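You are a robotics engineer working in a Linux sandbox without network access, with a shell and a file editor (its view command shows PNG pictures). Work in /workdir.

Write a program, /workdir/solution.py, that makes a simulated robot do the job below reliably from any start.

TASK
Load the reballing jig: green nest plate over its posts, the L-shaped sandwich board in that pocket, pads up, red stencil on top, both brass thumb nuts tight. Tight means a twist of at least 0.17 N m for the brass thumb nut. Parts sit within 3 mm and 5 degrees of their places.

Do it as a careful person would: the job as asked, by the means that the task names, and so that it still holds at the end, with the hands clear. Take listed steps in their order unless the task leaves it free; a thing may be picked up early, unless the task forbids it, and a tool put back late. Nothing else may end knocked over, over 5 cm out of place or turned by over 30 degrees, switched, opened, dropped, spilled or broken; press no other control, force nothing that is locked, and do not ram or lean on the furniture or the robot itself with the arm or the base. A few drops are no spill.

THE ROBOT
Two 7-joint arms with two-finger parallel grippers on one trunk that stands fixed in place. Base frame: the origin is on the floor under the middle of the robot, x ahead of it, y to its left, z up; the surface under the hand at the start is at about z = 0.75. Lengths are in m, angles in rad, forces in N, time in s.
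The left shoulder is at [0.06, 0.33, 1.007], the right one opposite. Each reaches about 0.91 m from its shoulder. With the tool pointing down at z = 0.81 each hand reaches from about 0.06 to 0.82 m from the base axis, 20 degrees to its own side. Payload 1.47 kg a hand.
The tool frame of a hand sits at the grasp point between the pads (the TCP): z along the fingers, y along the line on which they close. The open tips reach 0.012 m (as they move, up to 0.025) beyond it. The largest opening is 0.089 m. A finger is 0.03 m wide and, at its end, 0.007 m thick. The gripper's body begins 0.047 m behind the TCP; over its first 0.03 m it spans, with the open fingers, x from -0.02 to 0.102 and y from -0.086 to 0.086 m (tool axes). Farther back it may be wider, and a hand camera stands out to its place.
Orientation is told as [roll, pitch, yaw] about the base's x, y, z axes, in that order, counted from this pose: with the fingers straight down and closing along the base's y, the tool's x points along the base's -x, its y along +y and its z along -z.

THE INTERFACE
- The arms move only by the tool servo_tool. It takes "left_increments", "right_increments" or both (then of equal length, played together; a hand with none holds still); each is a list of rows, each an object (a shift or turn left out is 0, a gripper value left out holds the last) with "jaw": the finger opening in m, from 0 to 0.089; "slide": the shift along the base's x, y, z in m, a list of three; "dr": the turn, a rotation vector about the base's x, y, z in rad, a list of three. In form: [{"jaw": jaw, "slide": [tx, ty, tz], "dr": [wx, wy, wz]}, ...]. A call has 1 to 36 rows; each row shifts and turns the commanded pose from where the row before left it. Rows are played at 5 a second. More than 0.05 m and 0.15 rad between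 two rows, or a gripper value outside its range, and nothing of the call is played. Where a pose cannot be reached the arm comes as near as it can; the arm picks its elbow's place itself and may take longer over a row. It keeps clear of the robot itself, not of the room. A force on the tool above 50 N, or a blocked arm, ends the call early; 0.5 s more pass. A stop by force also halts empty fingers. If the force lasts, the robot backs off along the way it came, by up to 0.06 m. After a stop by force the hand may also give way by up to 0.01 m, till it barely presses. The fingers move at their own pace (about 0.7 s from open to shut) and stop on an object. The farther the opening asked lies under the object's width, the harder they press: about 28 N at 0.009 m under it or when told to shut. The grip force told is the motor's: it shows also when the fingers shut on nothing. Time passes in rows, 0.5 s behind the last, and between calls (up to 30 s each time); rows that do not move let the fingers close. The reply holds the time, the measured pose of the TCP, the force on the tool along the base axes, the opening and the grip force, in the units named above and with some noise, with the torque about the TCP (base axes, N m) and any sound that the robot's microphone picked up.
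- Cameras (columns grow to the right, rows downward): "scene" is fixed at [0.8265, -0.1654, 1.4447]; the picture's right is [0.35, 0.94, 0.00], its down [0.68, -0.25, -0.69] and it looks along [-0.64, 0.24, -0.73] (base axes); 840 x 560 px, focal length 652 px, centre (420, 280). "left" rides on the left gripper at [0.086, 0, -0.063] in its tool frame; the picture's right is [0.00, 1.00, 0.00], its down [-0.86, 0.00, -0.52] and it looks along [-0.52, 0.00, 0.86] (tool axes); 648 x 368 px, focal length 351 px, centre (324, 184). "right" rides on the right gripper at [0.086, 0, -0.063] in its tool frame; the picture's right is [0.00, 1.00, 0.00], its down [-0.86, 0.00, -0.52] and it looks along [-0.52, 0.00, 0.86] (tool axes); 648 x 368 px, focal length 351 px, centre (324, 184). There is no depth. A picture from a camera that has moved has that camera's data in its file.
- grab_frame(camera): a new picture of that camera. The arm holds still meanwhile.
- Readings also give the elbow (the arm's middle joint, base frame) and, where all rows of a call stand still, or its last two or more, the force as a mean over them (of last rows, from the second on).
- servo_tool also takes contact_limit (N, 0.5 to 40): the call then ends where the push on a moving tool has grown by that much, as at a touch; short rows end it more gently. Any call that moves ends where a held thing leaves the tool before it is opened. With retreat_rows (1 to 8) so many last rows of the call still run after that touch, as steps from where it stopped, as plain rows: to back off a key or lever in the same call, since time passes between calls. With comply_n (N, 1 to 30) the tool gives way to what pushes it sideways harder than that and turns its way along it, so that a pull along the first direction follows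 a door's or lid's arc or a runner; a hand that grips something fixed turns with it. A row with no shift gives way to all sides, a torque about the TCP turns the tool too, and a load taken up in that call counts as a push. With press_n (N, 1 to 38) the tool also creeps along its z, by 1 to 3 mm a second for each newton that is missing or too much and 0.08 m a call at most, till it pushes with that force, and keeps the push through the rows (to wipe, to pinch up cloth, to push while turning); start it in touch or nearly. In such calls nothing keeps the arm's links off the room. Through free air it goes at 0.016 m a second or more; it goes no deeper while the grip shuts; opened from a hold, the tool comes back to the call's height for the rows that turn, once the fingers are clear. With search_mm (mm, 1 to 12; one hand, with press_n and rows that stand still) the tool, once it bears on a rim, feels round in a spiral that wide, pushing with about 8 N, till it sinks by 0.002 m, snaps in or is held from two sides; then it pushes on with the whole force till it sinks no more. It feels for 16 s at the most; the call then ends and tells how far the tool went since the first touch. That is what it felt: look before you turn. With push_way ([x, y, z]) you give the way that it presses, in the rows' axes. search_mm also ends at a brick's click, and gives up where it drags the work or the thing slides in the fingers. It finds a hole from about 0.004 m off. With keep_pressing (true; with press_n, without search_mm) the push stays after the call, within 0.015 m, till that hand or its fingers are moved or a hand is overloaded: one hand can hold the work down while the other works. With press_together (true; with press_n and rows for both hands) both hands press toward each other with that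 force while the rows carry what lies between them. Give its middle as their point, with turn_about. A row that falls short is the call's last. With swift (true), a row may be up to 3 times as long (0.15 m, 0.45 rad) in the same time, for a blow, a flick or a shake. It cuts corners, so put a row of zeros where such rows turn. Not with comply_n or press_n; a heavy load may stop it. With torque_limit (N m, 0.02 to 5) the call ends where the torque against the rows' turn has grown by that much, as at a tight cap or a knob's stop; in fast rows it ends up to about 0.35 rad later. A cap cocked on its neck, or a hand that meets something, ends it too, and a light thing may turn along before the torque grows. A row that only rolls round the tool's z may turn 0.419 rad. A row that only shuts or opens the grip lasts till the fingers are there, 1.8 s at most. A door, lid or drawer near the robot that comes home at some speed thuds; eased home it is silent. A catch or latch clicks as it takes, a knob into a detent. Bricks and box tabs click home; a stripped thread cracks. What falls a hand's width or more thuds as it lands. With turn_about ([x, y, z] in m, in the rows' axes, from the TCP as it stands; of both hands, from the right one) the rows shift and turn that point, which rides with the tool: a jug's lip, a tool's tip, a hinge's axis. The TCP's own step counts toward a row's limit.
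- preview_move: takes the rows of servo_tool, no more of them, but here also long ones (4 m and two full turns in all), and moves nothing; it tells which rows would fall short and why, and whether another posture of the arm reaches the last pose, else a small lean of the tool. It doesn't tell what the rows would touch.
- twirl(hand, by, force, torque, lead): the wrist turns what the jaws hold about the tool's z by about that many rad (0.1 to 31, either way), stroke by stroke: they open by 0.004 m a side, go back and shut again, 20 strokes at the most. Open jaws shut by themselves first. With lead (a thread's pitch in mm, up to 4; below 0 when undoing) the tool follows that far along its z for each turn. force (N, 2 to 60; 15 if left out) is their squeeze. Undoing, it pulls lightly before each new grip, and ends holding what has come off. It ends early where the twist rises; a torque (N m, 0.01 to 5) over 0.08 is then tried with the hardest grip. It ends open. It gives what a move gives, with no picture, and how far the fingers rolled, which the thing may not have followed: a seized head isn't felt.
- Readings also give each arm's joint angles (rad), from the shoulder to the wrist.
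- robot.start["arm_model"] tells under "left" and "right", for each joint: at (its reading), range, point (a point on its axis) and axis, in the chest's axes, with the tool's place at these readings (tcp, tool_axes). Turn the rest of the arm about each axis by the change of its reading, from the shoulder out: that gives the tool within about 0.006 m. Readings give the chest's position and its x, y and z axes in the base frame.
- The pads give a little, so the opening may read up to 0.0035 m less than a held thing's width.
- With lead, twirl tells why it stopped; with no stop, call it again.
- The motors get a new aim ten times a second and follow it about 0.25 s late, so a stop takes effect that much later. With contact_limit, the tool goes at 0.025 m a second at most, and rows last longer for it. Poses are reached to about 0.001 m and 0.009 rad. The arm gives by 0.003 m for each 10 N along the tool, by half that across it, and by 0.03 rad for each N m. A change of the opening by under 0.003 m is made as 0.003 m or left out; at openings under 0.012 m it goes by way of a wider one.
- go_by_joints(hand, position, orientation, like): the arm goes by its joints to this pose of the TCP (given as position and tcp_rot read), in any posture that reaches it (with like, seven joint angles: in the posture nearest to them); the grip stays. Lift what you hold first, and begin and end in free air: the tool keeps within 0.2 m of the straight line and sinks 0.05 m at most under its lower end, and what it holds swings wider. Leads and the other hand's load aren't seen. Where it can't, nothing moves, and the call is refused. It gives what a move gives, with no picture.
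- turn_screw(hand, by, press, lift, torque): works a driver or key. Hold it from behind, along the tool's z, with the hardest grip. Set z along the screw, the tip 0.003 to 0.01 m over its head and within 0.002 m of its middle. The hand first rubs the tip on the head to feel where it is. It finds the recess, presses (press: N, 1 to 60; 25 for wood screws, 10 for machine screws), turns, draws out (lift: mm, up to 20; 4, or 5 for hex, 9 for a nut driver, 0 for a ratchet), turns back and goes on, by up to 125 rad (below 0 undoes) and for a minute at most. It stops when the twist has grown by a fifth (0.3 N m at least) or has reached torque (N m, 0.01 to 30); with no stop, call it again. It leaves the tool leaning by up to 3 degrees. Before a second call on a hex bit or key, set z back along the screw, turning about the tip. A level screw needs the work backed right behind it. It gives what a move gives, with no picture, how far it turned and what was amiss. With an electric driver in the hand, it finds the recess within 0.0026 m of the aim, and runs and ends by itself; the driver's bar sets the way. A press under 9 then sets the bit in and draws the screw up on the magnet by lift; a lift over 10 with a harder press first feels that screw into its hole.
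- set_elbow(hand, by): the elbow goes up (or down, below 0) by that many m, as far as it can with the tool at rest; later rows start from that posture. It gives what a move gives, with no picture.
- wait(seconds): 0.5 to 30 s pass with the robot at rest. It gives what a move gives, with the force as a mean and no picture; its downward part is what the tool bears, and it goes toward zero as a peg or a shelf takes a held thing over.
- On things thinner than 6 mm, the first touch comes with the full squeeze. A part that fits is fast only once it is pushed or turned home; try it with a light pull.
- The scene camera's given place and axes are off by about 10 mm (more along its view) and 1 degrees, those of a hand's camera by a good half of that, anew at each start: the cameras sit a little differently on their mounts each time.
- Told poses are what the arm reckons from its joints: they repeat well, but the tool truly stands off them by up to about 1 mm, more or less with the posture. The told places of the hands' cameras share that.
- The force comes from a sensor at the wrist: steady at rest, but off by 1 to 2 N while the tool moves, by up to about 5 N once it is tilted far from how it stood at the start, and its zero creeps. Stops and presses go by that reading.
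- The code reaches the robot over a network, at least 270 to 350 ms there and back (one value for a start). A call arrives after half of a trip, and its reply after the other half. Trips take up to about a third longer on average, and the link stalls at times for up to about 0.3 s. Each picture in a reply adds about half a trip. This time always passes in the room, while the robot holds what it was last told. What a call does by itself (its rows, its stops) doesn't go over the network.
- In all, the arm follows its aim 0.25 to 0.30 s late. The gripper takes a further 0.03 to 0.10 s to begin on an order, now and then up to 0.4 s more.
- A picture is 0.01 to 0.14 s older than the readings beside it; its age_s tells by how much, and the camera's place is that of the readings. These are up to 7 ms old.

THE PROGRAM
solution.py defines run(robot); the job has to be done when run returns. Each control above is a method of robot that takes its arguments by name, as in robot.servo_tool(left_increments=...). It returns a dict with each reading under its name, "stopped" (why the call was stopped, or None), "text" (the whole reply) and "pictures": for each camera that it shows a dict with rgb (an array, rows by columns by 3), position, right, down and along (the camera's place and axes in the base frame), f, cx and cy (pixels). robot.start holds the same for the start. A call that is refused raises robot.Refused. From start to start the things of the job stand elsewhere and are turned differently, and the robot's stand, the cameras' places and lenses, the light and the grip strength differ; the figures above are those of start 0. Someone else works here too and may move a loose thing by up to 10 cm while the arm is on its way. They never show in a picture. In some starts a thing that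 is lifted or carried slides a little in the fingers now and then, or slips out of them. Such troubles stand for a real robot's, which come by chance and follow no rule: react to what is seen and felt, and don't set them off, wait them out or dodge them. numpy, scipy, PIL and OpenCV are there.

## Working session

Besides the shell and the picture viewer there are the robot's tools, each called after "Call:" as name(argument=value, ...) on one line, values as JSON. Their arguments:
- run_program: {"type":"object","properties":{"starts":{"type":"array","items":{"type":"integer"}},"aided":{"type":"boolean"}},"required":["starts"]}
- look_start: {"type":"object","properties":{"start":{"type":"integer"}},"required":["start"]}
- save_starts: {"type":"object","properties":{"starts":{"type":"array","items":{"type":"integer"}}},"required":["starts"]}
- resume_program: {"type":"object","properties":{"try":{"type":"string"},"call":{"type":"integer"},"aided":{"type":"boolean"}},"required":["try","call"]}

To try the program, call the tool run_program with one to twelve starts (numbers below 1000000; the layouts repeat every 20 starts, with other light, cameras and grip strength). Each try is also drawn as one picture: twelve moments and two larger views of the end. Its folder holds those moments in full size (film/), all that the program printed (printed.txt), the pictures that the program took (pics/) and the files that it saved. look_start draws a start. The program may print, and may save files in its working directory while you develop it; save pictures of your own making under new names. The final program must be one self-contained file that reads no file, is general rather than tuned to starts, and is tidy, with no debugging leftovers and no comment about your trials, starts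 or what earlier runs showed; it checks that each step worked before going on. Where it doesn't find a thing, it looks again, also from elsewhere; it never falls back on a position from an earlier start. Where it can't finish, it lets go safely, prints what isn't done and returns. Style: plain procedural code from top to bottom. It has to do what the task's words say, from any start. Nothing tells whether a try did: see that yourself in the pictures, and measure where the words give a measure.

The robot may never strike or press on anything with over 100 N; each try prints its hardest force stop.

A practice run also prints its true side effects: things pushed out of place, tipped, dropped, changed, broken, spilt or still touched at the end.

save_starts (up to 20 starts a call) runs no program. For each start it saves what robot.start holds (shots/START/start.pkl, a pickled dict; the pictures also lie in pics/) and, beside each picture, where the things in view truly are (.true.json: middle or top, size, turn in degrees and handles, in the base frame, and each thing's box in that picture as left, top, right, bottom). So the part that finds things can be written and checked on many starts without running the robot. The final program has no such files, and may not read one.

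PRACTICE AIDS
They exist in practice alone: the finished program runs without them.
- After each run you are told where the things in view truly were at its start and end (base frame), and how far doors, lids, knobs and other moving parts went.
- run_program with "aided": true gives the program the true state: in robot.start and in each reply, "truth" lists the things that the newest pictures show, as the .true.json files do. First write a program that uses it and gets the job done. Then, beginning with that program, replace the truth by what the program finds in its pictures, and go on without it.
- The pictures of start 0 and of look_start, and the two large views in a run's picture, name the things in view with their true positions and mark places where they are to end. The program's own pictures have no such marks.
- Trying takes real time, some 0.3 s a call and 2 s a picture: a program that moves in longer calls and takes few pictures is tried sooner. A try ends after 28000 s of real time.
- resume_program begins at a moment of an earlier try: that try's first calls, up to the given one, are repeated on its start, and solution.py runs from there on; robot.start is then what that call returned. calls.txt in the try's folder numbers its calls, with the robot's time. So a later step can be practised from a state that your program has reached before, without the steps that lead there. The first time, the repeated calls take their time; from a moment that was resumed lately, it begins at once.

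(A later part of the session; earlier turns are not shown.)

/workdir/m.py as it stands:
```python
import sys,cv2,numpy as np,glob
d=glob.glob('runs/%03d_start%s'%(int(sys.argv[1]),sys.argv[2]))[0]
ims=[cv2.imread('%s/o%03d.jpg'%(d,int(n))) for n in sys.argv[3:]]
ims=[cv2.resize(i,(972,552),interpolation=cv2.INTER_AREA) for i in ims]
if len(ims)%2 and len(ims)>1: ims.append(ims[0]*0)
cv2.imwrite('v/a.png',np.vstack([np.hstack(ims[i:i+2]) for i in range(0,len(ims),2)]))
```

Call:
run_program(starts=[1026,1024,1025,1019,1030,1017,1015,1016], aided=true)

```text
start 1026: the program ran to its end; ended at 868 s after 300 calls; force stops 0; side effects: none; picture: runs/032_start1026/film.png
truly, at the start (base frame, m): green nest plate middle [0.443, 0.245, 0.755], turned 89.0 degrees; sandwich board middle [0.286, 0.195, 0.752], turned 62.0 degrees; red stencil middle [0.334, -0.064, 0.754], turned 137.0 degrees; brass thumb nut middle [0.366, 0.217, 0.757], turned -18.0 degrees; brass thumb nut middle [0.326, 0.086, 0.757], turned -120.0 degrees; board brush middle [0.54, -0.128, 0.753], turned 121.0 degrees; steel parts dish middle [0.615, -0.015, 0.758], turned 90.0 degrees; press weight middle [0.615, -0.19, 0.776], turned 66.0 degrees; reballing jig middle [0.415, 0.07, 0.774], turned -90.0 degrees; battery charger plug middle [0.58, 0.44, 0.806], turned 0.0 degrees; polishing cloth middle [0.564, 0.106, 0.75], its own corners [[0.649, 0.066, 0.751], [0.603, 0.186, 0.75], [0.482, 0.146, 0.751], [0.528, 0.026, 0.75]], 100% lying open; drinking glass middle [0.512, 0.355, 0.793], turned 90.0 degrees; old phone screen middle [0.56, -0.335, 0.751], turned 90.0 degrees; blunt opening shim middle [0.737, -0.18, 0.754], turned 90.0 degrees; yellow spudger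 middle [0.71, -0.303, 0.757], turned 90.0 degrees; battery charger cord middle [0.655, 0.343, 0.759]
truly, at the end (base frame, m): green nest plate middle [0.416, 0.071, 0.773], turned -90.0 degrees; red stencil middle [0.415, 0.07, 0.783], turned -90.0 degrees; brass thumb nut middle [0.415, 0.11, 0.794], turned 42.0 degrees; brass thumb nut middle [0.415, 0.032, 0.794], turned -69.0 degrees; drinking glass middle [0.512, 0.355, 0.793], turned 90.0 degrees; logic board middle [0.56, -0.465, 0.751], turned 92.0 degrees; old phone screen middle [0.56, -0.335, 0.751], turned 90.0 degrees
truly, parts that move: charger switch slides from 0 (shut) to 10 (open) mm: 0 at the start, 0 to 0 on the way, 0 at the end
The left camera fits its views to 0.26 px.
The right camera fits its views to 0.26 px.
The nest is in its place.
The board is in its place.
The stencil is in its place.
The nut 1 is in its place.
The nut 2 is in its place.
The jig is loaded and both nuts are tight.

start 1024: the program ran to its end; ended at 2030 s after 967 calls; force stops 0; side effects: none; picture: runs/032_start1024/film.png
truly, at the start (base frame, m): green nest plate middle [0.457, 0.094, 0.755], turned 30.0 degrees; sandwich board middle [0.506, -0.346, 0.752], turned -140.0 degrees; red stencil middle [0.414, -0.196, 0.754], turned -11.0 degrees; brass thumb nut middle [0.358, -0.078, 0.757], turned 27.0 degrees; brass thumb nut middle [0.408, -0.366, 0.757], turned -59.0 degrees; reballing jig middle [0.465, -0.08, 0.774], turned -90.0 degrees; drinking glass middle [0.562, 0.205, 0.793], turned 90.0 degrees; polishing cloth middle [0.614, -0.044, 0.75], its own corners [[0.699, -0.084, 0.751], [0.653, 0.036, 0.75], [0.532, -0.004, 0.751], [0.578, -0.124, 0.75]],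 100% lying open; battery charger plug middle [0.63, 0.29, 0.806], turned 0.0 degrees; battery charger cord middle [0.705, 0.193, 0.759]; old phone screen middle [0.61, -0.485, 0.751], turned 90.0 degrees; spare battery middle [0.75, 0.045, 0.752], turned 93.0 degrees; spare battery middle [0.745, 0.125, 0.752], turned 86.0 degrees; steel parts dish middle [0.665, -0.165, 0.758], turned 90.0 degrees; logic board middle [0.61, -0.615, 0.751], turned 92.0 degrees; board brush middle [0.59, -0.278, 0.753], turned 121.0 degrees
truly, at the end (base frame, m): green nest plate middle [0.465, -0.08, 0.773], turned -90.0 degrees; sandwich board middle [0.394, -0.009, 0.752], turned -90.0 degrees; red stencil middle [0.414, -0.196, 0.754], turned -11.0 degrees; brass thumb nut middle [0.358, -0.078, 0.757], turned 27.0 degrees; brass thumb nut middle [0.408, -0.366, 0.757], turned -59.0 degrees; drinking glass middle [0.562, 0.205, 0.793], turned 90.0 degrees; old phone screen middle [0.61, -0.485, 0.751], turned 90.0 degrees; board brush middle [0.59, -0.278, 0.753], turned 121.0 degrees
truly, parts that move: charger switch slides from 0 (shut) to 10 (open) mm: 0 at the start, 0 to 0 on the way, 0 at the end; third right small parts cabinet drawer slides from 0 (shut) to 125 (open) mm: 0 at the start, 0 to 0 on the way, 0 at the end; bottom right small parts cabinet drawer slides from 0 (shut) to 125 (open) mm: 0 at the start, 0 to 0 on the way, 0 at the end; bottom third small parts cabinet drawer slides from 0 (shut) to 125 (open) mm: 0 at the start, 0 to 0 on the way, 0 at the end
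The left camera fits its views to 0.91 px.
The right camera fits its views to 0.30 px.
The nest is in its place.
The board doesn't sit right.
The board doesn't sit well in the fingers.
The board doesn't sit well in the fingers.
The board doesn't sit well in the fingers.
The board doesn't sit well in the fingers.
The board doesn't sit well in the fingers.
The board doesn't sit well in the fingers.
The board doesn't sit well in the fingers.
The board doesn't sit well in the fingers.
The board doesn't sit well in the fingers.
The board doesn't sit well in the fingers.
The board doesn't sit well in the fingers.
The board doesn't sit well in the fingers.
The board doesn't sit well in the fingers.
The board doesn't sit well in the fingers.
The board doesn't sit well in the fingers.
The board doesn't sit well in the fingers.
The board doesn't sit well in the fingers.
The board doesn't sit well in the fingers.
The board doesn't sit well in the fingers.
The board doesn't sit well in the fingers.
The board doesn't sit well in the fingers.
The board doesn't sit well in the fingers.
Stopped: I can't get the board into its place
Not done: the board isn't in its place, the stencil isn't in its place, the nut 1 isn't in its place, the nut 2 isn't in its place, the nut 1 isn't tight, the nut 2 isn't tight

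start 1025: the program ran to its end; ended at 1111 s after 445 calls; force stops 0; side effects: none; picture: runs/032_start1025/film.png
truly, at the start (base frame, m): green nest plate middle [0.618, 0.205, 0.755], turned 124.0 degrees; sandwich board middle [0.587, -0.018, 0.752], turned -135.0 degrees; red stencil middle [0.667, -0.13, 0.754], turned -5.0 degrees; brass thumb nut middle [0.641, -0.224, 0.757], turned 81.0 degrees; brass thumb nut middle [0.58, 0.11, 0.757], turned -68.0 degrees; reballing jig middle [0.715, 0.02, 0.774], turned -90.0 degrees
truly, at the end (base frame, m): green nest plate middle [0.672, 0.002, 0.773], turned -90.0 degrees; red stencil middle [0.672, 0.002, 0.783], turned -90.0 degrees; brass thumb nut middle [0.672, -0.037, 0.794], turned 4.0 degrees; brass thumb nut middle [0.672, 0.041, 0.794], turned -27.0 degrees
truly, parts that move: top right small parts cabinet drawer slides from 0 (shut) to 125 (open) mm: 0 at the start, 0 to 0 on the way, 0 at the end; second right small parts cabinet drawer slides from 0 (shut) to 125 (open) mm: 0 at the start, 0 to 0 on the way, 0 at the end; third right small parts cabinet drawer slides from 0 (shut) to 125 (open) mm: 0 at the start, 0 to 0 on the way, 0 at the end
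The left camera fits its views to 0.22 px.
The right camera fits its views to 0.33 px.
The nest is in its place.
The board stopped 3 mm short.
The board stopped 3 mm short.
The board stopped 5 mm short.
The fingers didn't get hold of the board.
The board is in its place.
The stencil is in its place.
The nut 1 is in its place.
The nut 2 is in its place.
The jig is loaded and both nuts are tight.

start 1019: the program ran to its end; ended at 449 s after 212 calls; force stops 0; side effects: none; picture: runs/032_start1019/film.png
truly, at the start (base frame, m): green nest plate middle [0.691, 0.187, 0.755], turned -103.0 degrees; sandwich board middle [0.609, 0.197, 0.752], turned 149.0 degrees; red stencil middle [0.653, -0.225, 0.754], turned 174.0 degrees; brass thumb nut middle [0.612, 0.065, 0.757], turned -150.0 degrees; brass thumb nut middle [0.578, -0.059, 0.757], turned 77.0 degrees; reballing jig middle [0.715, 0.02, 0.774], turned -90.0 degrees
truly, at the end (base frame, m): green nest plate middle [0.674, 0.004, 0.773], turned -90.0 degrees; sandwich board middle [0.557, 0.002, 0.752], turned -89.0 degrees; red stencil middle [0.653, -0.225, 0.754], turned 174.0 degrees; brass thumb nut middle [0.612, 0.065, 0.757], turned -150.0 degrees; brass thumb nut middle [0.554, -0.065, 0.757], turned 16.0 degrees
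truly, parts that move: top right small parts cabinet drawer slides from 0 (shut) to 125 (open) mm: 0 at the start, 0 to 0 on the way, 0 at the end; second right small parts cabinet drawer slides from 0 (shut) to 125 (open) mm: 0 at the start, 0 to 0 on the way, 0 at the end; third right small parts cabinet drawer slides from 0 (shut) to 125 (open) mm: 0 at the start, 0 to 0 on the way, 0 at the end; bottom right small parts cabinet drawer slides from 0 (shut) to 125 (open) mm: 0 at the start, 0 to 0 on the way, 0 at the end
The left camera fits its views to 0.36 px.
The right camera fits its views to 0.42 px.
The nest is in its place.
Stopped: I can't bring the jig within reach
Not done: the board isn't in its place, the stencil isn't in its place, the nut 1 isn't in its place, the nut 2 isn't in its place, the nut 1 isn't tight, the nut 2 isn't tight

start 1030: the program ran to its end; ended at 844 s after 291 calls; force stops 0; side effects: none; picture: runs/032_start1030/film.png
truly, at the start (base frame, m): green nest plate middle [0.436, 0.23, 0.755], turned 107.0 degrees; sandwich board middle [0.321, -0.143, 0.752], turned 32.0 degrees; red stencil middle [0.365, 0.026, 0.754], turned -91.0 degrees; brass thumb nut middle [0.294, 0.226, 0.757], turned -35.0 degrees; brass thumb nut middle [0.512, 0.243, 0.757], turned 151.0 degrees; battery charger plug middle [0.63, 0.44, 0.806], turned 0.0 degrees; drinking glass middle [0.562, 0.355, 0.793], turned 90.0 degrees; battery charger cord middle [0.705, 0.343, 0.759]; reballing jig middle [0.465, 0.07, 0.774], turned -90.0 degrees; board brush middle [0.59, -0.128, 0.753], turned 121.0 degrees; spare battery middle [0.745, 0.275, 0.752], turned 86.0 degrees; steel parts dish middle [0.665, -0.015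, 0.758], turned 90.0 degrees; spare battery middle [0.75, 0.195, 0.752], turned 93.0 degrees; polishing cloth middle [0.614, 0.106, 0.75], its own corners [[0.699, 0.066, 0.751], [0.653, 0.186, 0.75], [0.532, 0.146, 0.751], [0.578, 0.026, 0.75]], 100% lying open
truly, at the end (base frame, m): green nest plate middle [0.463, 0.07, 0.773], turned -90.0 degrees; red stencil middle [0.463, 0.07, 0.783], turned -90.0 degrees; brass thumb nut middle [0.463, 0.032, 0.794], turned 58.0 degrees; brass thumb nut middle [0.463, 0.11, 0.794], turned -113.0 degrees; drinking glass middle [0.562, 0.355, 0.793], turned 90.0 degrees; battery charger plug middle [0.63, 0.44, 0.806], turned 0.0 degrees
truly, parts that move: third right small parts cabinet drawer slides from 0 (shut) to 125 (open) mm: 0 at the start, 0 to 0 on the way, 0 at the end
The left camera fits its views to 0.38 px.
The right camera fits its views to 0.34 px.
The nest is in its place.
The board is in its place.
The stencil is in its place.
The nut 1 is in its place.
The nut 2 is in its place.
The jig is loaded and both nuts are tight.

start 1017: the program ran to its end; ended at 874 s after 301 calls; force stops 0; side effects: none; picture: runs/032_start1017/film.png
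truly, at the start (base frame, m): green nest plate middle [0.437, 0.254, 0.755], turned -82.0 degrees; sandwich board middle [0.271, 0.21, 0.752], turned -165.0 degrees; red stencil middle [0.32, -0.162, 0.754], turned 17.0 degrees; brass thumb nut middle [0.312, 0.04, 0.757], turned -157.0 degrees; brass thumb nut middle [0.446, -0.081, 0.757], turned 77.0 degrees; board brush middle [0.54, -0.128, 0.753], turned 121.0 degrees; drinking glass middle [0.512, 0.355, 0.793], turned 90.0 degrees; press weight middle [0.615, -0.19, 0.776], turned 66.0 degrees; battery charger plug middle [0.58, 0.44, 0.806], turned 0.0 degrees; reballing jig middle [0.415, 0.07, 0.774], turned -90.0 degrees; steel parts dish middle [0.615, -0.015, 0.758], turned 90.0 degrees; old phone screen middle [0.56, -0.335, 0.751], turned 90.0 degrees; polishing cloth middle [0.564, 0.106, 0.75], its own corners [[0.649, 0.066, 0.751], [0.603, 0.186, 0.75], [0.482, 0.146, 0.751], [0.528, 0.026, 0.75]], 100% lying open; battery charger cord middle [0.655, 0.343, 0.759]; spare battery middle [0.695, 0.275, 0.752], turned 86.0 degrees; spare battery middle [0.7, 0.195, 0.752], turned 93.0 degrees
truly, at the end (base frame, m): green nest plate middle [0.415, 0.071, 0.773], turned -90.0 degrees; red stencil middle [0.415, 0.07, 0.783], turned -90.0 degrees; brass thumb nut middle [0.415, 0.109, 0.794], turned -118.0 degrees; brass thumb nut middle [0.415, 0.031, 0.794], turned -7.0 degrees; drinking glass middle [0.512, 0.355, 0.793], turned 90.0 degrees; battery charger plug middle [0.58, 0.44, 0.806], turned 0.0 degrees
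truly, parts that move: charger switch slides from 0 (shut) to 10 (open) mm: 0 at the start, 0 to 0 on the way, 0 at the end
The left camera fits its views to 0.34 px.
The right camera fits its views to 0.31 px.
The nest is in its place.
The board is in its place.
The stencil has slipped out of the fingers.
The stencil is in its place.
The nut 1 is in its place.
The nut 2 is in its place.
The jig is loaded and both nuts are tight.

start 1015: the program ran to its end; ended at 855 s after 293 calls; force stops 0; side effects: none; picture: runs/032_start1015/film.png
truly, at the start (base frame, m): green nest plate middle [0.329, 0.099, 0.755], turned 126.0 degrees; sandwich board middle [0.452, 0.086, 0.752], turned -160.0 degrees; red stencil middle [0.296, -0.234, 0.754], turned -160.0 degrees; brass thumb nut middle [0.267, -0.064, 0.757], turned -111.0 degrees; brass thumb nut middle [0.391, -0.164, 0.757], turned 62.0 degrees; press weight middle [0.615, -0.29, 0.776], turned 66.0 degrees; board brush middle [0.54, -0.228, 0.753], turned 121.0 degrees; drinking glass middle [0.512, 0.255, 0.793], turned 90.0 degrees; old phone screen middle [0.56, -0.435, 0.751], turned 90.0 degrees; yellow spudger middle [0.71, -0.403, 0.757], turned 90.0 degrees; reballing jig middle [0.415, -0.03, 0.774], turned -90.0 degrees; blunt opening shim middle [0.737, -0.281, 0.754], turned 90.0 degrees; plastic pry card middle [0.716, -0.403, 0.753], turned 90.0 degrees; polishing cloth middle [0.564, 0.006, 0.75], its own corners [[0.649, -0.034, 0.751], [0.603, 0.086, 0.75], [0.482, 0.046, 0.751], [0.528, -0.074, 0.75]], 100% lying open; steel parts dish middle [0.615, -0.115, 0.758], turned 90.0 degrees; battery charger plug middle [0.58, 0.34, 0.806], turned 0.0 degrees
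truly, at the end (base frame, m): green nest plate middle [0.413, -0.029, 0.773], turned -90.0 degrees; red stencil middle [0.413, -0.029, 0.783], turned -90.0 degrees; brass thumb nut middle [0.414, 0.01, 0.794], turned -167.0 degrees; brass thumb nut middle [0.413, -0.068, 0.794], turned -19.0 degrees; drinking glass middle [0.512, 0.255, 0.793], turned 90.0 degrees; old phone screen middle [0.56, -0.435, 0.751], turned 90.0 degrees; board brush middle [0.54, -0.228, 0.753], turned 121.0 degrees
truly, parts that move: right mat lid turns from 0 (shut) to 150 (open) degrees: -0 at the start, -0 to -0 on the way, -0 at the end; middle mat lid turns from 0 (shut) to 150 (open) degrees: -0 at the start, -0 to -0 on the way, -0 at the end
The left camera fits its views to 0.54 px.
The right camera fits its views to 0.36 px.
The nest is in its place.
The board is in its place.
The stencil is in its place.
The nut 1 is in its place.
The nut 2 is in its place.
The jig is loaded and both nuts are tight.

start 1016: the program ran to its end; ended at 1100 s after 402 calls; force stops 0; side effects: none; picture: runs/032_start1016/film.png
truly, at the start (base frame, m): green nest plate middle [0.394, 0.141, 0.755], turned -161.0 degrees; sandwich board middle [0.37, -0.008, 0.752], turned 66.0 degrees; red stencil middle [0.461, -0.214, 0.754], turned -132.0 degrees; brass thumb nut middle [0.36, -0.074, 0.757], turned -160.0 degrees; brass thumb nut middle [0.346, -0.129, 0.757], turned 116.0 degrees; reballing jig middle [0.465, -0.03, 0.774], turned -90.0 degrees; board brush middle [0.59, -0.228, 0.753], turned 121.0 degrees; press weight middle [0.665, -0.29, 0.776], turned 66.0 degrees; drinking glass middle [0.562, 0.255, 0.793], turned 90.0 degrees; steel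 parts dish middle [0.665, -0.115, 0.758], turned 90.0 degrees; polishing cloth middle [0.614, 0.006, 0.75], its own corners [[0.699, -0.034, 0.751], [0.653, 0.086, 0.75], [0.532, 0.046, 0.751], [0.578, -0.074, 0.75]], 100% lying open; old phone screen middle [0.61, -0.435, 0.751], turned 90.0 degrees; battery charger plug middle [0.63, 0.34, 0.806], turned 0.0 degrees
truly, at the end (base frame, m): green nest plate middle [0.466, -0.029, 0.773], turned -91.0 degrees; red stencil middle [0.466, -0.028, 0.783], turned -91.0 degrees; brass thumb nut middle [0.466, 0.01, 0.794], turned 106.0 degrees; brass thumb nut middle [0.465, -0.068, 0.794], turned -1.0 degrees; old phone screen middle [0.61, -0.435, 0.751], turned 90.0 degrees
truly, parts that move: third right small parts cabinet drawer slides from 0 (shut) to 125 (open) mm: 0 at the start, 0 to 0 on the way, 0 at the end
The left camera fits its views to 0.38 px.
The right camera fits its views to 0.19 px.
The nest has slipped out of the fingers.
The nest is in its place.
The board is in its place.
The stencil is in its place.
The nut 1 is in its place.
The nut 2 is in its place.
Not done: the nut 2 isn't tight
```

```bash
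cd /workdir; ls runs | tail -9; for d in runs/032_*; do echo "$d g=$(grep -E 'set_opening' $d/debug.txt | grep -o ' g [0-9]*' | awk '$2>15{printf "%s ", $2}' | cut -c1-24) | $(grep -E '^\[[0-9]+\] twirl' $d/debug.txt | awk '{printf "%s%s(%s) ", $3, ($5=="None"?"":"*"), $NF}')"; done
```

```text
031_start30
032_start1015
032_start1016
032_start1017
032_start1019
032_start1024
032_start1025
032_start1026
032_start1030
runs/032_start1015 g=26 26 24 24 25 25 27 26  | 13.003(0.2) 13.003(0.2) 11.432*(0.2) 13.003(0.2) 13.003(0.2) 11.188*(0.2) 0.995(0.3) 0.017*(0.19) 0.995(0.3) 0.593(0.19) 0.995(0.3) 0.017*(0.19) 
runs/032_start1016 g=27 26 26 26 26 26 25 26  | 13.003(0.2) 13.003(0.2) 11.397*(0.2) 13.003(0.2) 13.003(0.2) 11.851*(0.2) 0.995(0.3) 0.593(0.19) 0.995(0.3) 0.593(0.19) 0.995(0.3) 0.593(0.19) 0.995(0.3) 0.593(0.19) 0.995(0.3) 0.593(0.19) 0.995(0.3) 0.593(0.19) 0.995(0.3) 0.593(0.19) 0.995(0.3) 0.017*(0.19) 
runs/032_start1017 g=26 26 26 26 25 25 25 25  | 13.003(0.2) 13.003(0.2) 11.833*(0.2) 13.003(0.2) 13.003(0.2) 11.833*(0.2) 0.367*(0.3) 0.995(0.3) 0.017*(0.19) 
runs/032_start1019 g=28 28 26 27 24 24 25 26  | 
runs/032_start1024 g=27 26 26 26 24 24 25 25  | 
runs/032_start1025 g=28 28 27 26 26 26 24 24  | 13.003(0.2) 13.003(0.2) 11.502*(0.2) 13.003(0.2) 13.003(0.2) 11.519*(0.2) 0.995(0.3) 0.017*(0.19) 0.995(0.3) 0.017*(0.19) 
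runs/032_start1026 g=26 26 26 25 25 25 26 26  | 13.003(0.2) 13.003(0.2) 11.99*(0.2) 13.003(0.2) 13.003(0.2) 11.606*(0.2) 0.995(0.3) 0.593(0.19) 0.995(0.3) 0.593(0.19) 0.995(0.3) 0.0*(0.19) 0.995(0.3) 0.262*(0.19) 
runs/032_start1030 g=26 26 26 26 25 25 26 26  | 13.003(0.2) 13.003(0.2) 11.764*(0.2) 13.003(0.2) 13.003(0.2) 12.078*(0.2) 0.995(0.3) 0.017*(0.19) 0.995(0.3) 0.017*(0.19) 
```

```bash
cd /workdir; grep -v '^   \.' runs/032_start1024/debug.txt | cut -c1-190 | head -75
```

```text
[14] survey ['nest', 'stencil', 'jig', 'board', 'nut 1', 'nut 2'] [] ['[448.2  89.1 750. ] [  -0.     -0.   -148.83]', '[ 409.8 -201.   750. ] [  0.     0.   170.52]', '[459.3 -84.  750. ] [
The left camera fits its views to 0.91 px.
The right camera fits its views to 0.30 px.
[82] #1 measure jig right [464.4 -79.9 750. ] [ 0.    0.   89.96] share 1.00 | [ 4.1 -5.1 -0. ] [ 0.   -0.   -0.99]
[84] #2 measure jig right [464.3 -79.6 750. ] [ 0.    0.   89.94] share 1.00 | [0.3 0.1 0. ] [ 0.    0.   -0.01]
[84] vote 0.91018796
[97] #3 measure nest left [454.7  93.7 750. ] [  -0.    -0.  -149.7] share 1.00 | [ 1.3 -0.2  0. ] [ 0.    0.   -0.01]
[97] grip left {'place': (0, 0, 0, 0.055), 'side': 3.141592653589793, 'lean': 0, 'slack': 0.012, 'margin': 0.004}
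[102] #4 measure nest left [440.9 180.  750. ] [  -0.     -0.   -147.17] share 0.98 | [-31.6 -81.4   0. ] [0.   0.   2.53]
[122] #5 examined nest left [441.1 181.6 749. ] [  -0.15    0.02 -146.98] share 0.98 | [-1.1 -1.2 -1. ] [-0.05 -0.1   0.19]
      tilt 0 middle [441.1 181.6 754.5]
[134] #6 measure jig right [464.1 -79.7 750. ] [ 0.    0.   89.93] share 1.00 | [-0.1  0.1  0. ] [ 0.    0.   -0.01]
[136] #7 measure jig right [464.3 -79.7 750. ] [ 0.    0.   89.93] share 1.00 | [-0.1 -0.2  0. ] [0.   0.   0.01]
[136] vote 0.78721815
[148] #8 measure nest left [440.8 181.6 750. ] [  -0.     -0.   -147.04] share 0.99 | [ 0.3 -0.1  0. ] [ 0.    0.   -0.06]
[148] grip left {'place': (0, 0, 0, 0.055), 'side': 3.141592653589793, 'lean': 0, 'slack': 0.012, 'margin': 0.004}
[155] #9 measure nest left [440.3 180.8 750. ] [  -0.     -0.   -147.09] share 1.00 | [0.8 0.4 0. ] [ 0.    0.   -0.05]
[164] touch -0.0001 0.001
[165] reached {'place': (0, 0, 0, 0.055), 'side': 3.141592653589793, 'lean': 0, 'slack': 0.012, 'margin': 0.004} 0.0004 -0.0003 [ -0.4   0.  -23.6] [  -0.   -0. -180.]
[177] #10 in hand nest left [463.  -77.7 815.5] [ 0.43 -0.26 90.17] share 1.00 | [ -0.6  -0.1 -24.4] [  -0.69    0.   -179.7 ]
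[177] #11 measure jig left [463.1 -78.5 750. ] [ 0.    0.   89.99] share 0.87 | [1.2 1.2 0. ] [0.   0.   0.05]
[184] #12 in hand nest left [463.9 -79.2 800.7] [ 0.01 -0.02 89.64] share 1.00 | [ -0.4  -0.3 -24.3] [  -0.66    0.   -179.77]
[184] #13 measure jig left [462.7 -78.5 750. ] [ 0.   0.  90.1] share 0.89 | [-0.   0.4  0. ] [0.   0.   0.11]
[189] #14 in hand nest left [462.5 -79.1 800.2] [-0.32 -0.5  90.12] share 1.00 | [ -0.5  -0.1 -24.4] [  -0.81    0.   -179.64]
[189] #15 measure jig left [462.4 -78.7 750. ] [ 0.    0.   90.06] share 0.89 | [-0.2  0.3  0. ] [ 0.    0.   -0.04]
[196] lowered nest -0.0013
[202] #16 seated nest left [462.8 -78.5 767.9] [ 0.41 -0.   90.09] share 1.00 | [ 0.2 -0.4 -0.1] [ 0.26 -0.27  0.03]
The nest is in its place.
[214] #17 measure board right [ 504.7 -345.8  750. ] [ 0.   0.  40.5] share 1.00 | [-4.   0.8 -0. ] [-0.  -0.   2.7]
[214] grip right {'place': (0.009, 0, 0, 0.03), 'side': 3.141592653589793, 'lean': 0, 'slack': 0.012, 'margin': 0.004}
[219] #18 measure board right [ 504.5 -346.2  750. ] [ 0.    0.   40.44] share 1.00 | [-0.4 -0.2  0. ] [ 0.    0.   -0.06]
[228] touch -0.001 0.0008
[230] reached {'place': (0.009, 0, 0, 0.03), 'side': 3.141592653589793, 'lean': 0, 'slack': 0.012, 'margin': 0.004} -0.0 -0.0006 [  9.    0.  -24.9] [  -0.   -0. -180.]
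[237] #19 in hand board right [462.2 -78.  813.1] [ 0.19  0.18 90.07] share 0.90 | [  9.1  -0.1 -26.1] [ -0.16   0.19 179.91]
[237] #20 measure nest right [464.2 -79.8 768. ] [ 0.    0.   90.01] share 0.97 | [-1.1 -1.8  0. ] [ 0.    0.   -0.05]
[247] #21 in hand board right [464.2 -79.4 779.2] [-0.12 -0.19 90.11] share 0.90 | [  9.2  -0.  -25.9] [ -0.29   0.14 179.9 ]
[247] #22 measure nest right [464.2 -79.8 768. ] [ 0.   0.  90.1] share 1.00 | [0.1 0.  0. ] [0.   0.   0.09]
[250] lowered board 0.0019
[257] #23 measure nest right [464.1 -79.9 768. ] [ 0.    0.   90.13] share 1.00 | [-0.1  0.1  0. ] [0.   0.   0.03]
[257] #24 seated board right [464.3 -78.5 775. ] [ 2.28 -2.39 89.47] share 0.87 | [ 1.3 -0.2  1. ] [-0.08 -2.98 -0.64]
      TRUE [0.465, -0.078, 0.778] yaw -90.0 tilt 3 [0.774, 0.781]
The board doesn't sit right.
[266] #25 examined board right [464.3 -78.  775.9] [ 2.16 -2.4  89.41] share 0.82 | [ 1.7 -0.1  1.9] [-0.16 -2.9  -0.67]
      TRUE [0.465, -0.078, 0.778] yaw -90.0 tilt 3 [0.774, 0.781]
      tilt 3 middle [464.3 -78.1 778.2]
[266] grip right {'place': (0.003, 0, 0, 0.03), 'side': 0, 'lean': 0, 'slack': 0.012, 'margin': 0.004}
[273] #26 measure board right [464.  -78.  775.9] [ 2.42 -1.82 89.52] share 0.55 | [-0.   0.3  0. ] [0.54 0.2  0.1 ]
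      TRUE [0.465, -0.078, 0.778] yaw -90.0 tilt 3 [0.774, 0.781]
[287] reached {'place': (0.003, 0, 0, 0.03), 'side': 0, 'lean': 0, 'slack': 0.012, 'margin': 0.004} -0.0001 -0.0003 [ -2.7   0.  -25.5] [ 0.  -2.7 -0. ]
[291] lay [388.   -8.1 775.3] [-2.11  2.13 89.48] [388. -12. 750.] [-0.  -0.  89.5]
[318] #27 examined board right [388.1 -12.9 750.8] [-0.15 -0.62 89.52] share 0.79 | [-0.2 -0.   0.8] [-0.49 -0.29 -0.25]
      tilt 1 middle [388.1 -12.9 753.1]
[318] #28 examined board right [388.1 -12.9 750.8] [-0.14 -0.59 89.53] share 0.79 | [-0.2 -0.   0.8] [-0.46 -0.29 -0.25]
      tilt 1 middle [388.1 -12.9 753.1]
[318] #29 examined board right [388.1 -12.9 750.8] [-0.22 -0.69 89.52] share 0.79 | [-0.2 -0.   0.8] [-0.58 -0.3  -0.25]
      tilt 1 middle [388.1 -12.9 753.1]
[330] #30 measure nest right [463.4 -79.9 768. ] [ 0.    0.   89.75] share 1.00 | [-0.1  0.6  0. ] [ 0.    0.   -0.38]
[342] #31 measure board left [386.8 -12.4 750. ] [ 0.    0.   89.01] share 0.86 | [0.5 1.4 0. ] [ 0.    0.   -0.52]
[342] grip left {'place': (0.009, 0, 0, 0.03), 'side': 0, 'lean': 0, 'slack': 0.012, 'margin': 0.004}
[346] #32 measure board left [386.9 -12.4 750. ] [ 0.    0.   89.69] share 0.98 | [ 0.  -0.2  0. ] [0.   0.   0.68]
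[355] touch 0.0007 0.0008
[357] reached {'place': (0.009, 0, 0, 0.03), 'side': 0, 'lean': 0, 'slack': 0.012, 'margin': 0.004} -0.0006 0.0005 [ -8.4  -0.  -27.6] [ 0.  0. -0.]
[363] #33 in hand board left [463.7 -79.4 811. ] [ 0.24 -0.18 89.74] share 0.56 | [ -8.4   0.2 -27.7] [-0.07 -0.38  0.13]
The board doesn't sit well in the fingers.
[363] lay [388.1  -3.6 777.6] [ 0.    0.   89.61] [388. -12. 750.] [ 0.    0.   89.61]
[397] #34 examined board right [388.9 -13.5 750.9] [-0.19 -0.52 89.65] share 0.78 | [-0.6 -0.7  0.9] [-0.46 -0.21 -0.08]
      tilt 1 middle [388.9 -13.5 753.2]
[397] #35 examined board right [388.9 -13.5 750.9] [-0.21 -0.61 89.64] share 0.78 | [-0.6 -0.7  0.9] [-0.52 -0.26 -0.08]
      tilt 1 middle [388.9 -13.5 753.2]
[397] #36 examined board right [388.9 -13.5 750.9] [-0.2  -0.58 89.64] share 0.78 | [-0.6 -0.7  0.9] [-0.5  -0.25 -0.08]
      tilt 1 middle [388.9 -13.5 753.2]
[410] #37 measure nest right [463.7 -80.  768. ] [ 0.    0.   89.72] share 1.00 | [-0.  -0.3  0. ] [ 0.    0.   -0.02]
[420] #38 measure board left [387.6 -12.8 750. ] [ 0.    0.   89.87] share 0.98 | [0.7 1.3 0. ] [0.   0.   0.22]
[420] grip left {'place': (0.009, 0, 0, 0.03), 'side': 0, 'lean': 0, 'slack': 0.012, 'margin': 0.004}
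[426] #39 measure board left [387.7 -13.1 750. ] [ 0.    0.   89.74] share 1.00 | [-0.3 -0.2  0. ] [ 0.    0.   -0.13]
```

```bash
cd /workdir; grep -v '^   \.' runs/032_start1019/debug.txt | cut -c1-190 | tail -62
```

```text
[185] #17 in hand nest left [673.    4.5 800.1] [ 0.85  0.14 90.44] share 0.98 | [ -1.1  -0.1 -22.2] [0.   0.06 0.14]
[185] #18 measure jig left [673.5   4.1 749.6] [ 0.27 -0.27 90.42] share 1.00 | [-0.1  0.   0. ] [ 0.    0.   -0.08]
[192] lowered nest 0.0012
[199] #19 seated nest left [674.2   4.1 768.3] [-0.37  0.32 90.34] share 0.99 | [ 0.1 -0.7  0.7] [-0.03  0.78 -0.08]
The nest is in its place.
[204] #20 measure board left [609.4 197.9 750. ] [  0.    0.  -30.5] share 0.78 | [-0.5  2.2 -0. ] [-0.   -0.   -1.45]
[204] grip left {'place': (0.009, 0, 0, 0.03), 'side': 3.141592653589793, 'lean': 0, 'slack': 0.012, 'margin': 0.004}
[209] #21 measure board left [608.9 197.9 750. ] [  0.     0.   -30.69] share 1.00 | [-0.5 -0.3  0. ] [ 0.    0.   -0.19]
[219] touch 0.0004 0.0008
[221] reached {'place': (0.009, 0, 0, 0.03), 'side': 3.141592653589793, 'lean': 0, 'slack': 0.012, 'margin': 0.004} 0.0 0.0002 [  9.    0.  -26.9] [  -0.   -0. -180.]
[230] #22 in hand board left [673.4   5.9 813. ] [ 0.4  -0.71 90.65] share 0.91 | [  8.1  -0.  -26.2] [  -0.11    0.49 -179.85]
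[230] #23 measure nest left [674.9  -7.5 767.6] [ 0.27 -0.27 90.37] share 0.90 | [-11.5  -1.3   0.1] [ 0.   -0.   -0.05]
      TRUE [0.674, 0.004, 0.773] yaw -90.0 tilt 0 [0.768, 0.779]
[235] lay [572.1  12.2 776.2] [ -0.3    0.19 -89.49] [572.   4. 750.] [ 0.    0.   90.65]
[261] #24 examined board left [573.2   3.6 750.4] [-0.58 -0.06 90.66] share 0.87 | [ 0.1 -0.   0.4] [-0.4   0.33  0.01]
      tilt 1 middle [573.2   3.6 752.7]
[276] #25 measure nest right [675.4  -4.2 767.6] [ 0.27 -0.27 90.46] share 0.20 | [ 3.2 -0.5 -0. ] [-0.    0.    0.09]
      TRUE [0.674, 0.004, 0.773] yaw -90.0 tilt 0 [0.768, 0.779]
[279] #26 measure nest right [674.6  -8.8 767.6] [ 0.27 -0.27 90.35] share 0.47 | [-1.3  0.3  0. ] [-0.    0.   -0.02]
      TRUE [0.674, 0.004, 0.773] yaw -90.0 tilt 0 [0.768, 0.779]
[279] jig to [632.  -8. 750.] [ 0.    0.   90.36] ['board', 'nut 1']
[293] #27 measure board left [572.5   3.  750. ] [ 0.    0.   90.21] share 0.64 | [-0.6  0.7  0. ] [ 0.    0.   -0.46]
[293] grip left {'place': (0.009, 0, 0, 0.03), 'side': 0, 'lean': 0, 'slack': 0.012, 'margin': 0.004}
[299] #28 measure board left [573.1   4.1 750. ] [ 0.    0.   90.55] share 0.97 | [ 1.1 -0.7  0. ] [0.   0.   0.34]
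[306] touch -0.0003 0.0008
[307] reached {'place': (0.009, 0, 0, 0.03), 'side': 0, 'lean': 0, 'slack': 0.012, 'margin': 0.004} -0.0001 -0.0006 [ -8.9   0.  -25.8] [ 0.  0. -0.]
[312] lay [555.9  12.9 775.8] [ 0.    0.   90.81] [556.   4. 750.] [ 0.    0.   90.81]
[324] jig to [632.  -8. 750.] [ 0.    0.   90.36] ['nut 1']
[343] #29 measure nut right [576.4 -58.7 750. ] [  0.    0.  119.3] share 0.90 | [3.4 2.2 0. ] [ 0.  0. -0.]
[343] grip right {'place': (0.0, 0.0, np.float64(1.5707963267948966), 0.024), 'side': 3.141592653589793, 'lean': 0, 'slack': 0.012, 'margin': 0.004}
[352] #30 measure nut right [576.8 -58.6 750. ] [ 0.  0. -0.] share 0.90 | [0.4 0.1 0. ] [ 0.  0. -0.]
[360] touch -0.0008 0.004
[361] reached {'place': (0.0, 0.0, np.float64(1.5707963267948966), 0.024), 'side': 3.141592653589793, 'lean': 0, 'slack': 0.012, 'margin': 0.004} 0.0003 -0.0002 [ -0.3   0.  -28.9] [ 0.  0. 
[365] lay [551.8 -64.1 778.9] [  -0.    -0.  -151.6] [552. -64. 750.] [  0.    0.  -61.6]
[379] jig to [632.  -8. 750.] [ 0.    0.   90.36] []
[379] grip right {'place': (0, 0, 0, 0.074), 'side': 0, 'lean': 0, 'slack': 0.012, 'margin': 0.004}
[390] #31 measure nest right [678.5  -6.1 767.6] [ 0.27 -0.28 92.83] share 0.26 | [ 2.7 -3.9 -0. ] [0.   0.   2.47]
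      TRUE [0.674, 0.004, 0.773] yaw -90.0 tilt 0 [0.768, 0.779]
[390] jig to [632.  -8. 750.] [ 0.    0.   90.36] []
[390] grip right {'place': (0, 0, 0, 0.074), 'side': 3.141592653589793, 'lean': 0, 'slack': 0.012, 'margin': 0.004}
[400] #32 measure nest right [677.1 -10.3 767.6] [ 0.27 -0.27 90.33] share 0.26 | [-1.5 -2.4  0. ] [ 0.   -0.   -0.03]
      TRUE [0.674, 0.004, 0.773] yaw -90.0 tilt 0 [0.768, 0.779]
[400] jig to [632.  -8. 750.] [ 0.    0.   90.36] []
[400] grip right {'place': (0, 0, 0, 0.074), 'side': 0, 'lean': 0, 'slack': 0.012, 'margin': 0.004}
[410] #33 measure nest right [678.1  -6.3 767.6] [ 0.27 -0.28 92.72] share 0.24 | [ 2.5 -3.5 -0. ] [0.   0.   2.37]
      TRUE [0.674, 0.004, 0.773] yaw -90.0 tilt 0 [0.768, 0.779]
[410] jig to [632.  -8. 750.] [ 0.    0.   90.36] []
[410] grip right {'place': (0, 0, 0, 0.074), 'side': 3.141592653589793, 'lean': 0, 'slack': 0.012, 'margin': 0.004}
[420] #34 measure nest right [677.1 -10.3 767.6] [ 0.27 -0.27 90.29] share 0.27 | [-1.5 -2.5  0. ] [ 0.   -0.   -0.07]
      TRUE [0.674, 0.004, 0.773] yaw -90.0 tilt 0 [0.768, 0.779]
[420] jig to [632.  -8. 750.] [ 0.    0.   90.36] []
[420] grip right {'place': (0, 0, 0, 0.074), 'side': 0, 'lean': 0, 'slack': 0.012, 'margin': 0.004}
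[430] #35 measure nest right [678.4  -6.2 767.6] [ 0.27 -0.28 92.42] share 0.25 | [ 2.6 -3.8 -0. ] [0.   0.   2.07]
      TRUE [0.674, 0.004, 0.773] yaw -90.0 tilt 0 [0.768, 0.779]
[430] jig to [632.  -8. 750.] [ 0.    0.   90.36] []
[430] grip right {'place': (0, 0, 0, 0.074), 'side': 3.141592653589793, 'lean': 0, 'slack': 0.012, 'margin': 0.004}
[441] #36 measure nest right [677.1 -10.3 767.6] [ 0.27 -0.27 90.28] share 0.27 | [-1.5 -2.5  0. ] [ 0.   -0.   -0.08]
      TRUE [0.674, 0.004, 0.773] yaw -90.0 tilt 0 [0.768, 0.779]
Stopped: I can't bring the jig within reach
Not done: the board isn't in its place, the stencil isn't in its place, the nut 1 isn't in its place, the nut 2 isn't in its place, the nut 1 isn't tight, the nut 2 isn't tight
camera left [ -4.4   5.7 -12.5] [ 0.35 -0.25 -0.17] [0.0004 0.0009 0.001 ]
camera right [ 3.7 -2.2  1.1] [ 0.12 -0.04  0.15] [-0.0005  0.0006  0.0001]
```

```bash
cd /workdir; python m.py 32 1019 22 23 25 26; cp v/a.png v/b.png; python m.py 32 1024 18 19 32 33; grep -v '^   \.' runs/032_start1025/debug.txt | cut -c1-170 | awk '/The nest is in/{p=1} /The board is in/{p=0} p' | head -70; echo; grep -h "lowered board" runs/*/debug.txt | awk '{printf "%s ", $4}'
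```

```text
The nest is in its place.
[192] #14 measure board left [587.6 -16.4 750. ] [ 0.    0.   45.08] share 0.89 | [ 1.5 -6.  -0. ] [-0.    0.    1.01]
[192] grip left {'place': (0.009, 0, 0, 0.03), 'side': 0, 'lean': 0, 'slack': 0.012, 'margin': 0.004}
[197] #15 measure board left [587.6 -16.6 750. ] [ 0.    0.   45.17] share 1.00 | [-0.2 -0.2  0. ] [0.   0.   0.09]
[202] touch 0.0007 0.0008
[203] reached {'place': (0.009, 0, 0, 0.03), 'side': 0, 'lean': 0, 'slack': 0.012, 'margin': 0.004} -0.0004 0.0002 [ -8.6  -0.  -27. ] [ 0.  0. -0.]
[210] #16 in hand board left [672.4   3.5 813. ] [-0.56 -0.12 89.92] share 0.85 | [ -9.2   0.4 -26.6] [-0.03  0.39  0.02]
[210] #17 measure nest left [674.9  10.9 767.4] [ 0.27 -0.27 89.83] share 0.63 | [ 7.1 -2.2 -0. ] [ 0.    0.   -0.37]
      TRUE [0.672, 0.002, 0.773] yaw -91.0 tilt 0 [0.768, 0.779]
[217] #18 in hand board left [675.   11.  779.1] [ 0.21 -0.66 89.87] share 0.84 | [ -9.1   0.4 -26.5] [-0.17  0.13  0.09]
[217] #19 measure nest left [676.    8.  767.4] [ 0.27 -0.27 89.86] share 0.55 | [-2.9 -1.1  0. ] [0.   0.   0.03]
      TRUE [0.672, 0.002, 0.773] yaw -91.0 tilt 0 [0.768, 0.779]
[223] #20 in hand board left [677.1   7.8 779.2] [-0.5  -0.41 89.9 ] share 0.84 | [ -9.    0.3 -26.4] [-0.58  0.23  0.12]
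[223] #21 measure nest left [675.5   8.  767.4] [ 0.27 -0.27 89.7 ] share 0.55 | [ 0.   0.6 -0. ] [ 0.    0.   -0.16]
      TRUE [0.672, 0.002, 0.773] yaw -91.0 tilt 0 [0.768, 0.779]
[229] #22 in hand board left [675.5   8.8 778.4] [ 0.26 -0.44 89.88] share 0.83 | [ -9.    0.3 -26.3] [-0.57  0.24  0.16]
[229] #23 measure nest left [675.   10.  767.4] [ 0.27 -0.27 89.9 ] share 0.56 | [ 2.   0.5 -0. ] [0.  0.  0.2]
      TRUE [0.672, 0.002, 0.773] yaw -90.0 tilt 0 [0.768, 0.779]
[232] #24 in hand board left [675.5   9.5 778.6] [-0.07 -0.04 89.9 ] share 0.84 | [ -8.9   0.3 -26.3] [-0.65  0.19  0.24]
[232] #25 measure nest left [675.6   8.1 767.4] [ 0.27 -0.27 89.95] share 0.55 | [-1.9 -0.6  0. ] [0.   0.   0.05]
      TRUE [0.672, 0.003, 0.773] yaw -90.0 tilt 0 [0.768, 0.779]
[238] #26 in hand board left [675.6   7.9 778.9] [-0.13 -0.01 89.9 ] share 0.84 | [ -9.1   0.3 -26.4] [-0.66  0.31  0.23]
[238] #27 measure nest left [675.6   8.8 767.4] [ 0.27 -0.27 89.93] share 0.56 | [ 0.6  0.  -0. ] [ 0.    0.   -0.02]
      TRUE [0.672, 0.003, 0.773] yaw -90.0 tilt 0 [0.768, 0.779]
[244] #28 in hand board left [675.6   9.  778.5] [ 0.7  -0.23 89.92] share 0.84 | [ -9.1   0.3 -26.4] [-0.62  0.27  0.25]
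[244] #29 measure nest left [675.5   8.8 767.4] [ 0.27 -0.27 89.98] share 0.55 | [ 0.   0.1 -0. ] [0.   0.   0.05]
      TRUE [0.672, 0.003, 0.773] yaw -90.0 tilt 0 [0.768, 0.779]
[246] lowered board 0.0032
The board stopped 3 mm short.
[249] #30 in hand board left [675.5   8.9 813. ] [-0.46 -0.07 90.  ] share 0.85 | [ -9.1   0.2 -26.1] [-0.74  1.05  0.28]
[249] #31 measure nest left [675.    7.2 767.4] [ 0.27 -0.27 90.3 ] share 0.49 | [-1.6  0.5  0. ] [-0.    0.    0.32]
      TRUE [0.672, 0.003, 0.773] yaw -90.0 tilt 0 [0.768, 0.779]
[255] #32 in hand board left [675.1   7.4 778.8] [ 0.41 -0.33 90.47] share 0.84 | [ -9.1   0.3 -26.1] [-0.75  0.91  0.28]
[255] #33 measure nest left [675.3   9.7 767.4] [ 0.27 -0.27 89.93] share 0.55 | [ 2.5 -0.2 -0. ] [ 0.    0.   -0.37]
      TRUE [0.672, 0.003, 0.773] yaw -90.0 tilt 0 [0.768, 0.779]
[260] #34 in hand board left [676.   10.  778.4] [ 0.36 -0.55 90.  ] share 0.84 | [ -9.1   0.1 -26.2] [-0.8   0.91  0.21]
[260] #35 measure nest left [675.7   9.  767.4] [ 0.27 -0.27 89.8 ] share 0.55 | [-0.7 -0.5  0. ] [ 0.    0.   -0.13]
      TRUE [0.672, 0.003, 0.773] yaw -91.0 tilt 0 [0.768, 0.779]
[264] #36 in hand board left [675.6   8.5 778.3] [-0.13 -0.13 90.01] share 0.85 | [ -9.1   0.3 -26.1] [-0.8   1.09  0.34]
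[264] #37 measure nest left [675.2   9.  767.4] [ 0.27 -0.27 90.23] share 0.54 | [-0.1  0.5  0. ] [0.   0.   0.43]
      TRUE [0.671, 0.003, 0.773] yaw -90.0 tilt 0 [0.768, 0.779]
[267] lowered board 0.0031
The board stopped 3 mm short.
[270] #38 in hand board left [674.4   9.  813.6] [ 0.56 -0.05 90.06] share 0.85 | [ -9.2   0.3 -26.1] [-0.75  1.28  0.37]
[270] #39 measure nest left [674.8   7.1 767.4] [ 0.27 -0.27 90.61] share 0.51 | [-1.8  0.5  0. ] [-0.    0.    0.37]
[280] #40 in hand board left [674.5   6.9 777.6] [ 0.22 -0.52 90.77] share 0.85 | [ -9.2   0.1 -26.1] [-0.76  1.13  0.24]
[280] #41 measure nest left [675.2   9.8 767.4] [ 0.27 -0.27 90.15] share 0.55 | [ 2.7 -0.5 -0. ] [ 0.    0.   -0.45]
      TRUE [0.672, 0.003, 0.773] yaw -90.0 tilt 0 [0.768, 0.779]
[286] #42 in hand board left [675.1  10.4 778.3] [ 0.03 -0.55 90.18] share 0.85 | [ -9.2   0.2 -26. ] [-0.73  1.12  0.28]
[286] #43 measure nest left [675.7   9.  767.4] [ 0.27 -0.27 90.1 ] share 0.55 | [-0.8 -0.5  0. ] [ 0.    0.   -0.05]
      TRUE [0.672, 0.003, 0.773] yaw -90.0 tilt 0 [0.768, 0.779]
[291] #44 in hand board left [675.6   8.5 778.3] [ 0.27 -0.36 89.83] share 0.85 | [ -9.1   0.3 -26. ] [-0.74  1.09  0.32]
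[291] #45 measure nest left [675.5   8.2 767.4] [ 0.27 -0.27 89.76] share 0.55 | [-0.7  0.2  0. ] [ 0.    0.   -0.35]
      TRUE [0.672, 0.002, 0.773] yaw -91.0 tilt 0 [0.768, 0.779]
[294] lowered board 0.0049
The board stopped 5 mm short.
[294] lay [600.7  16.6 776.2] [ 1.43 -0.27 89.67] [600.   8. 750.] [ 0.  0. 90.]
[320] #46 examined board left [601.2   7.5 750.5] [-0.13 -0.2  90.02] share 0.74 | [-0.1  0.1  0.5] [-0.21 -0.05 -0.09]
      tilt 0 middle [601.2   7.5 752.8]
[320] #47 examined board left [601.2   7.5 750.5] [-0.15 -0.2  90.03] share 0.74 | [-0.1  0.1  0.5] [-0.22 -0.03 -0.08]
      tilt 0 middle [601.2   7.5 752.8]
[331] #48 measure nest left [674.9   7.4 767.4] [ 0.27 -0.27 89.34] share 0.20 | [-0.8  0.6  0. ] [ 0.   -0.   -0.42]
      TRUE [0.672, 0.002, 0.773] yaw -91.0 tilt 0 [0.768, 0.779]
[333] #49 measure nest left [673.5   5.  767.4] [ 0.27 -0.27 89.67] share 0.10 | [-3.3  2.   0. ] [ 0.    0.   -0.09]
[341] survey ['jig'] [] ['[665.6   5.4 750. ] [-0.   -0.   87.94]']
[346] #50 measure nest left [671.6   3.6 768. ] [ 0.    0.   89.34] share 1.00 | [-1.6 -6.  -0. ] [ 0.  -0.   1.4]
[350] #51 measure board left [601.5   7.2 750. ] [ 0.    0.   90.09] share 0.77 | [-0.3 -0.3  0. ] [0.   0.   0.05]
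[350] grip left {'place': (0.009, 0, 0, 0.03), 'side': 0, 'lean': 0, 'slack': 0.012, 'margin': 0.004}
[355] #52 measure board left [601.    7.7 750. ] [ 0.    0.   89.89] share 0.98 | [0.5 0.5 0. ] [ 0.    0.   -0.19]
[361] touch 0.0102 0.0008

0.0007 0.0007 0.0014 0.0013 0.0014 0.0008 0.0022 0.0023 0.0021 0.0042 0.0018 0.0009 0.0011 0.0019 0.0032 0.0031 0.0049 0.0017 0.0018 0.0015 
```

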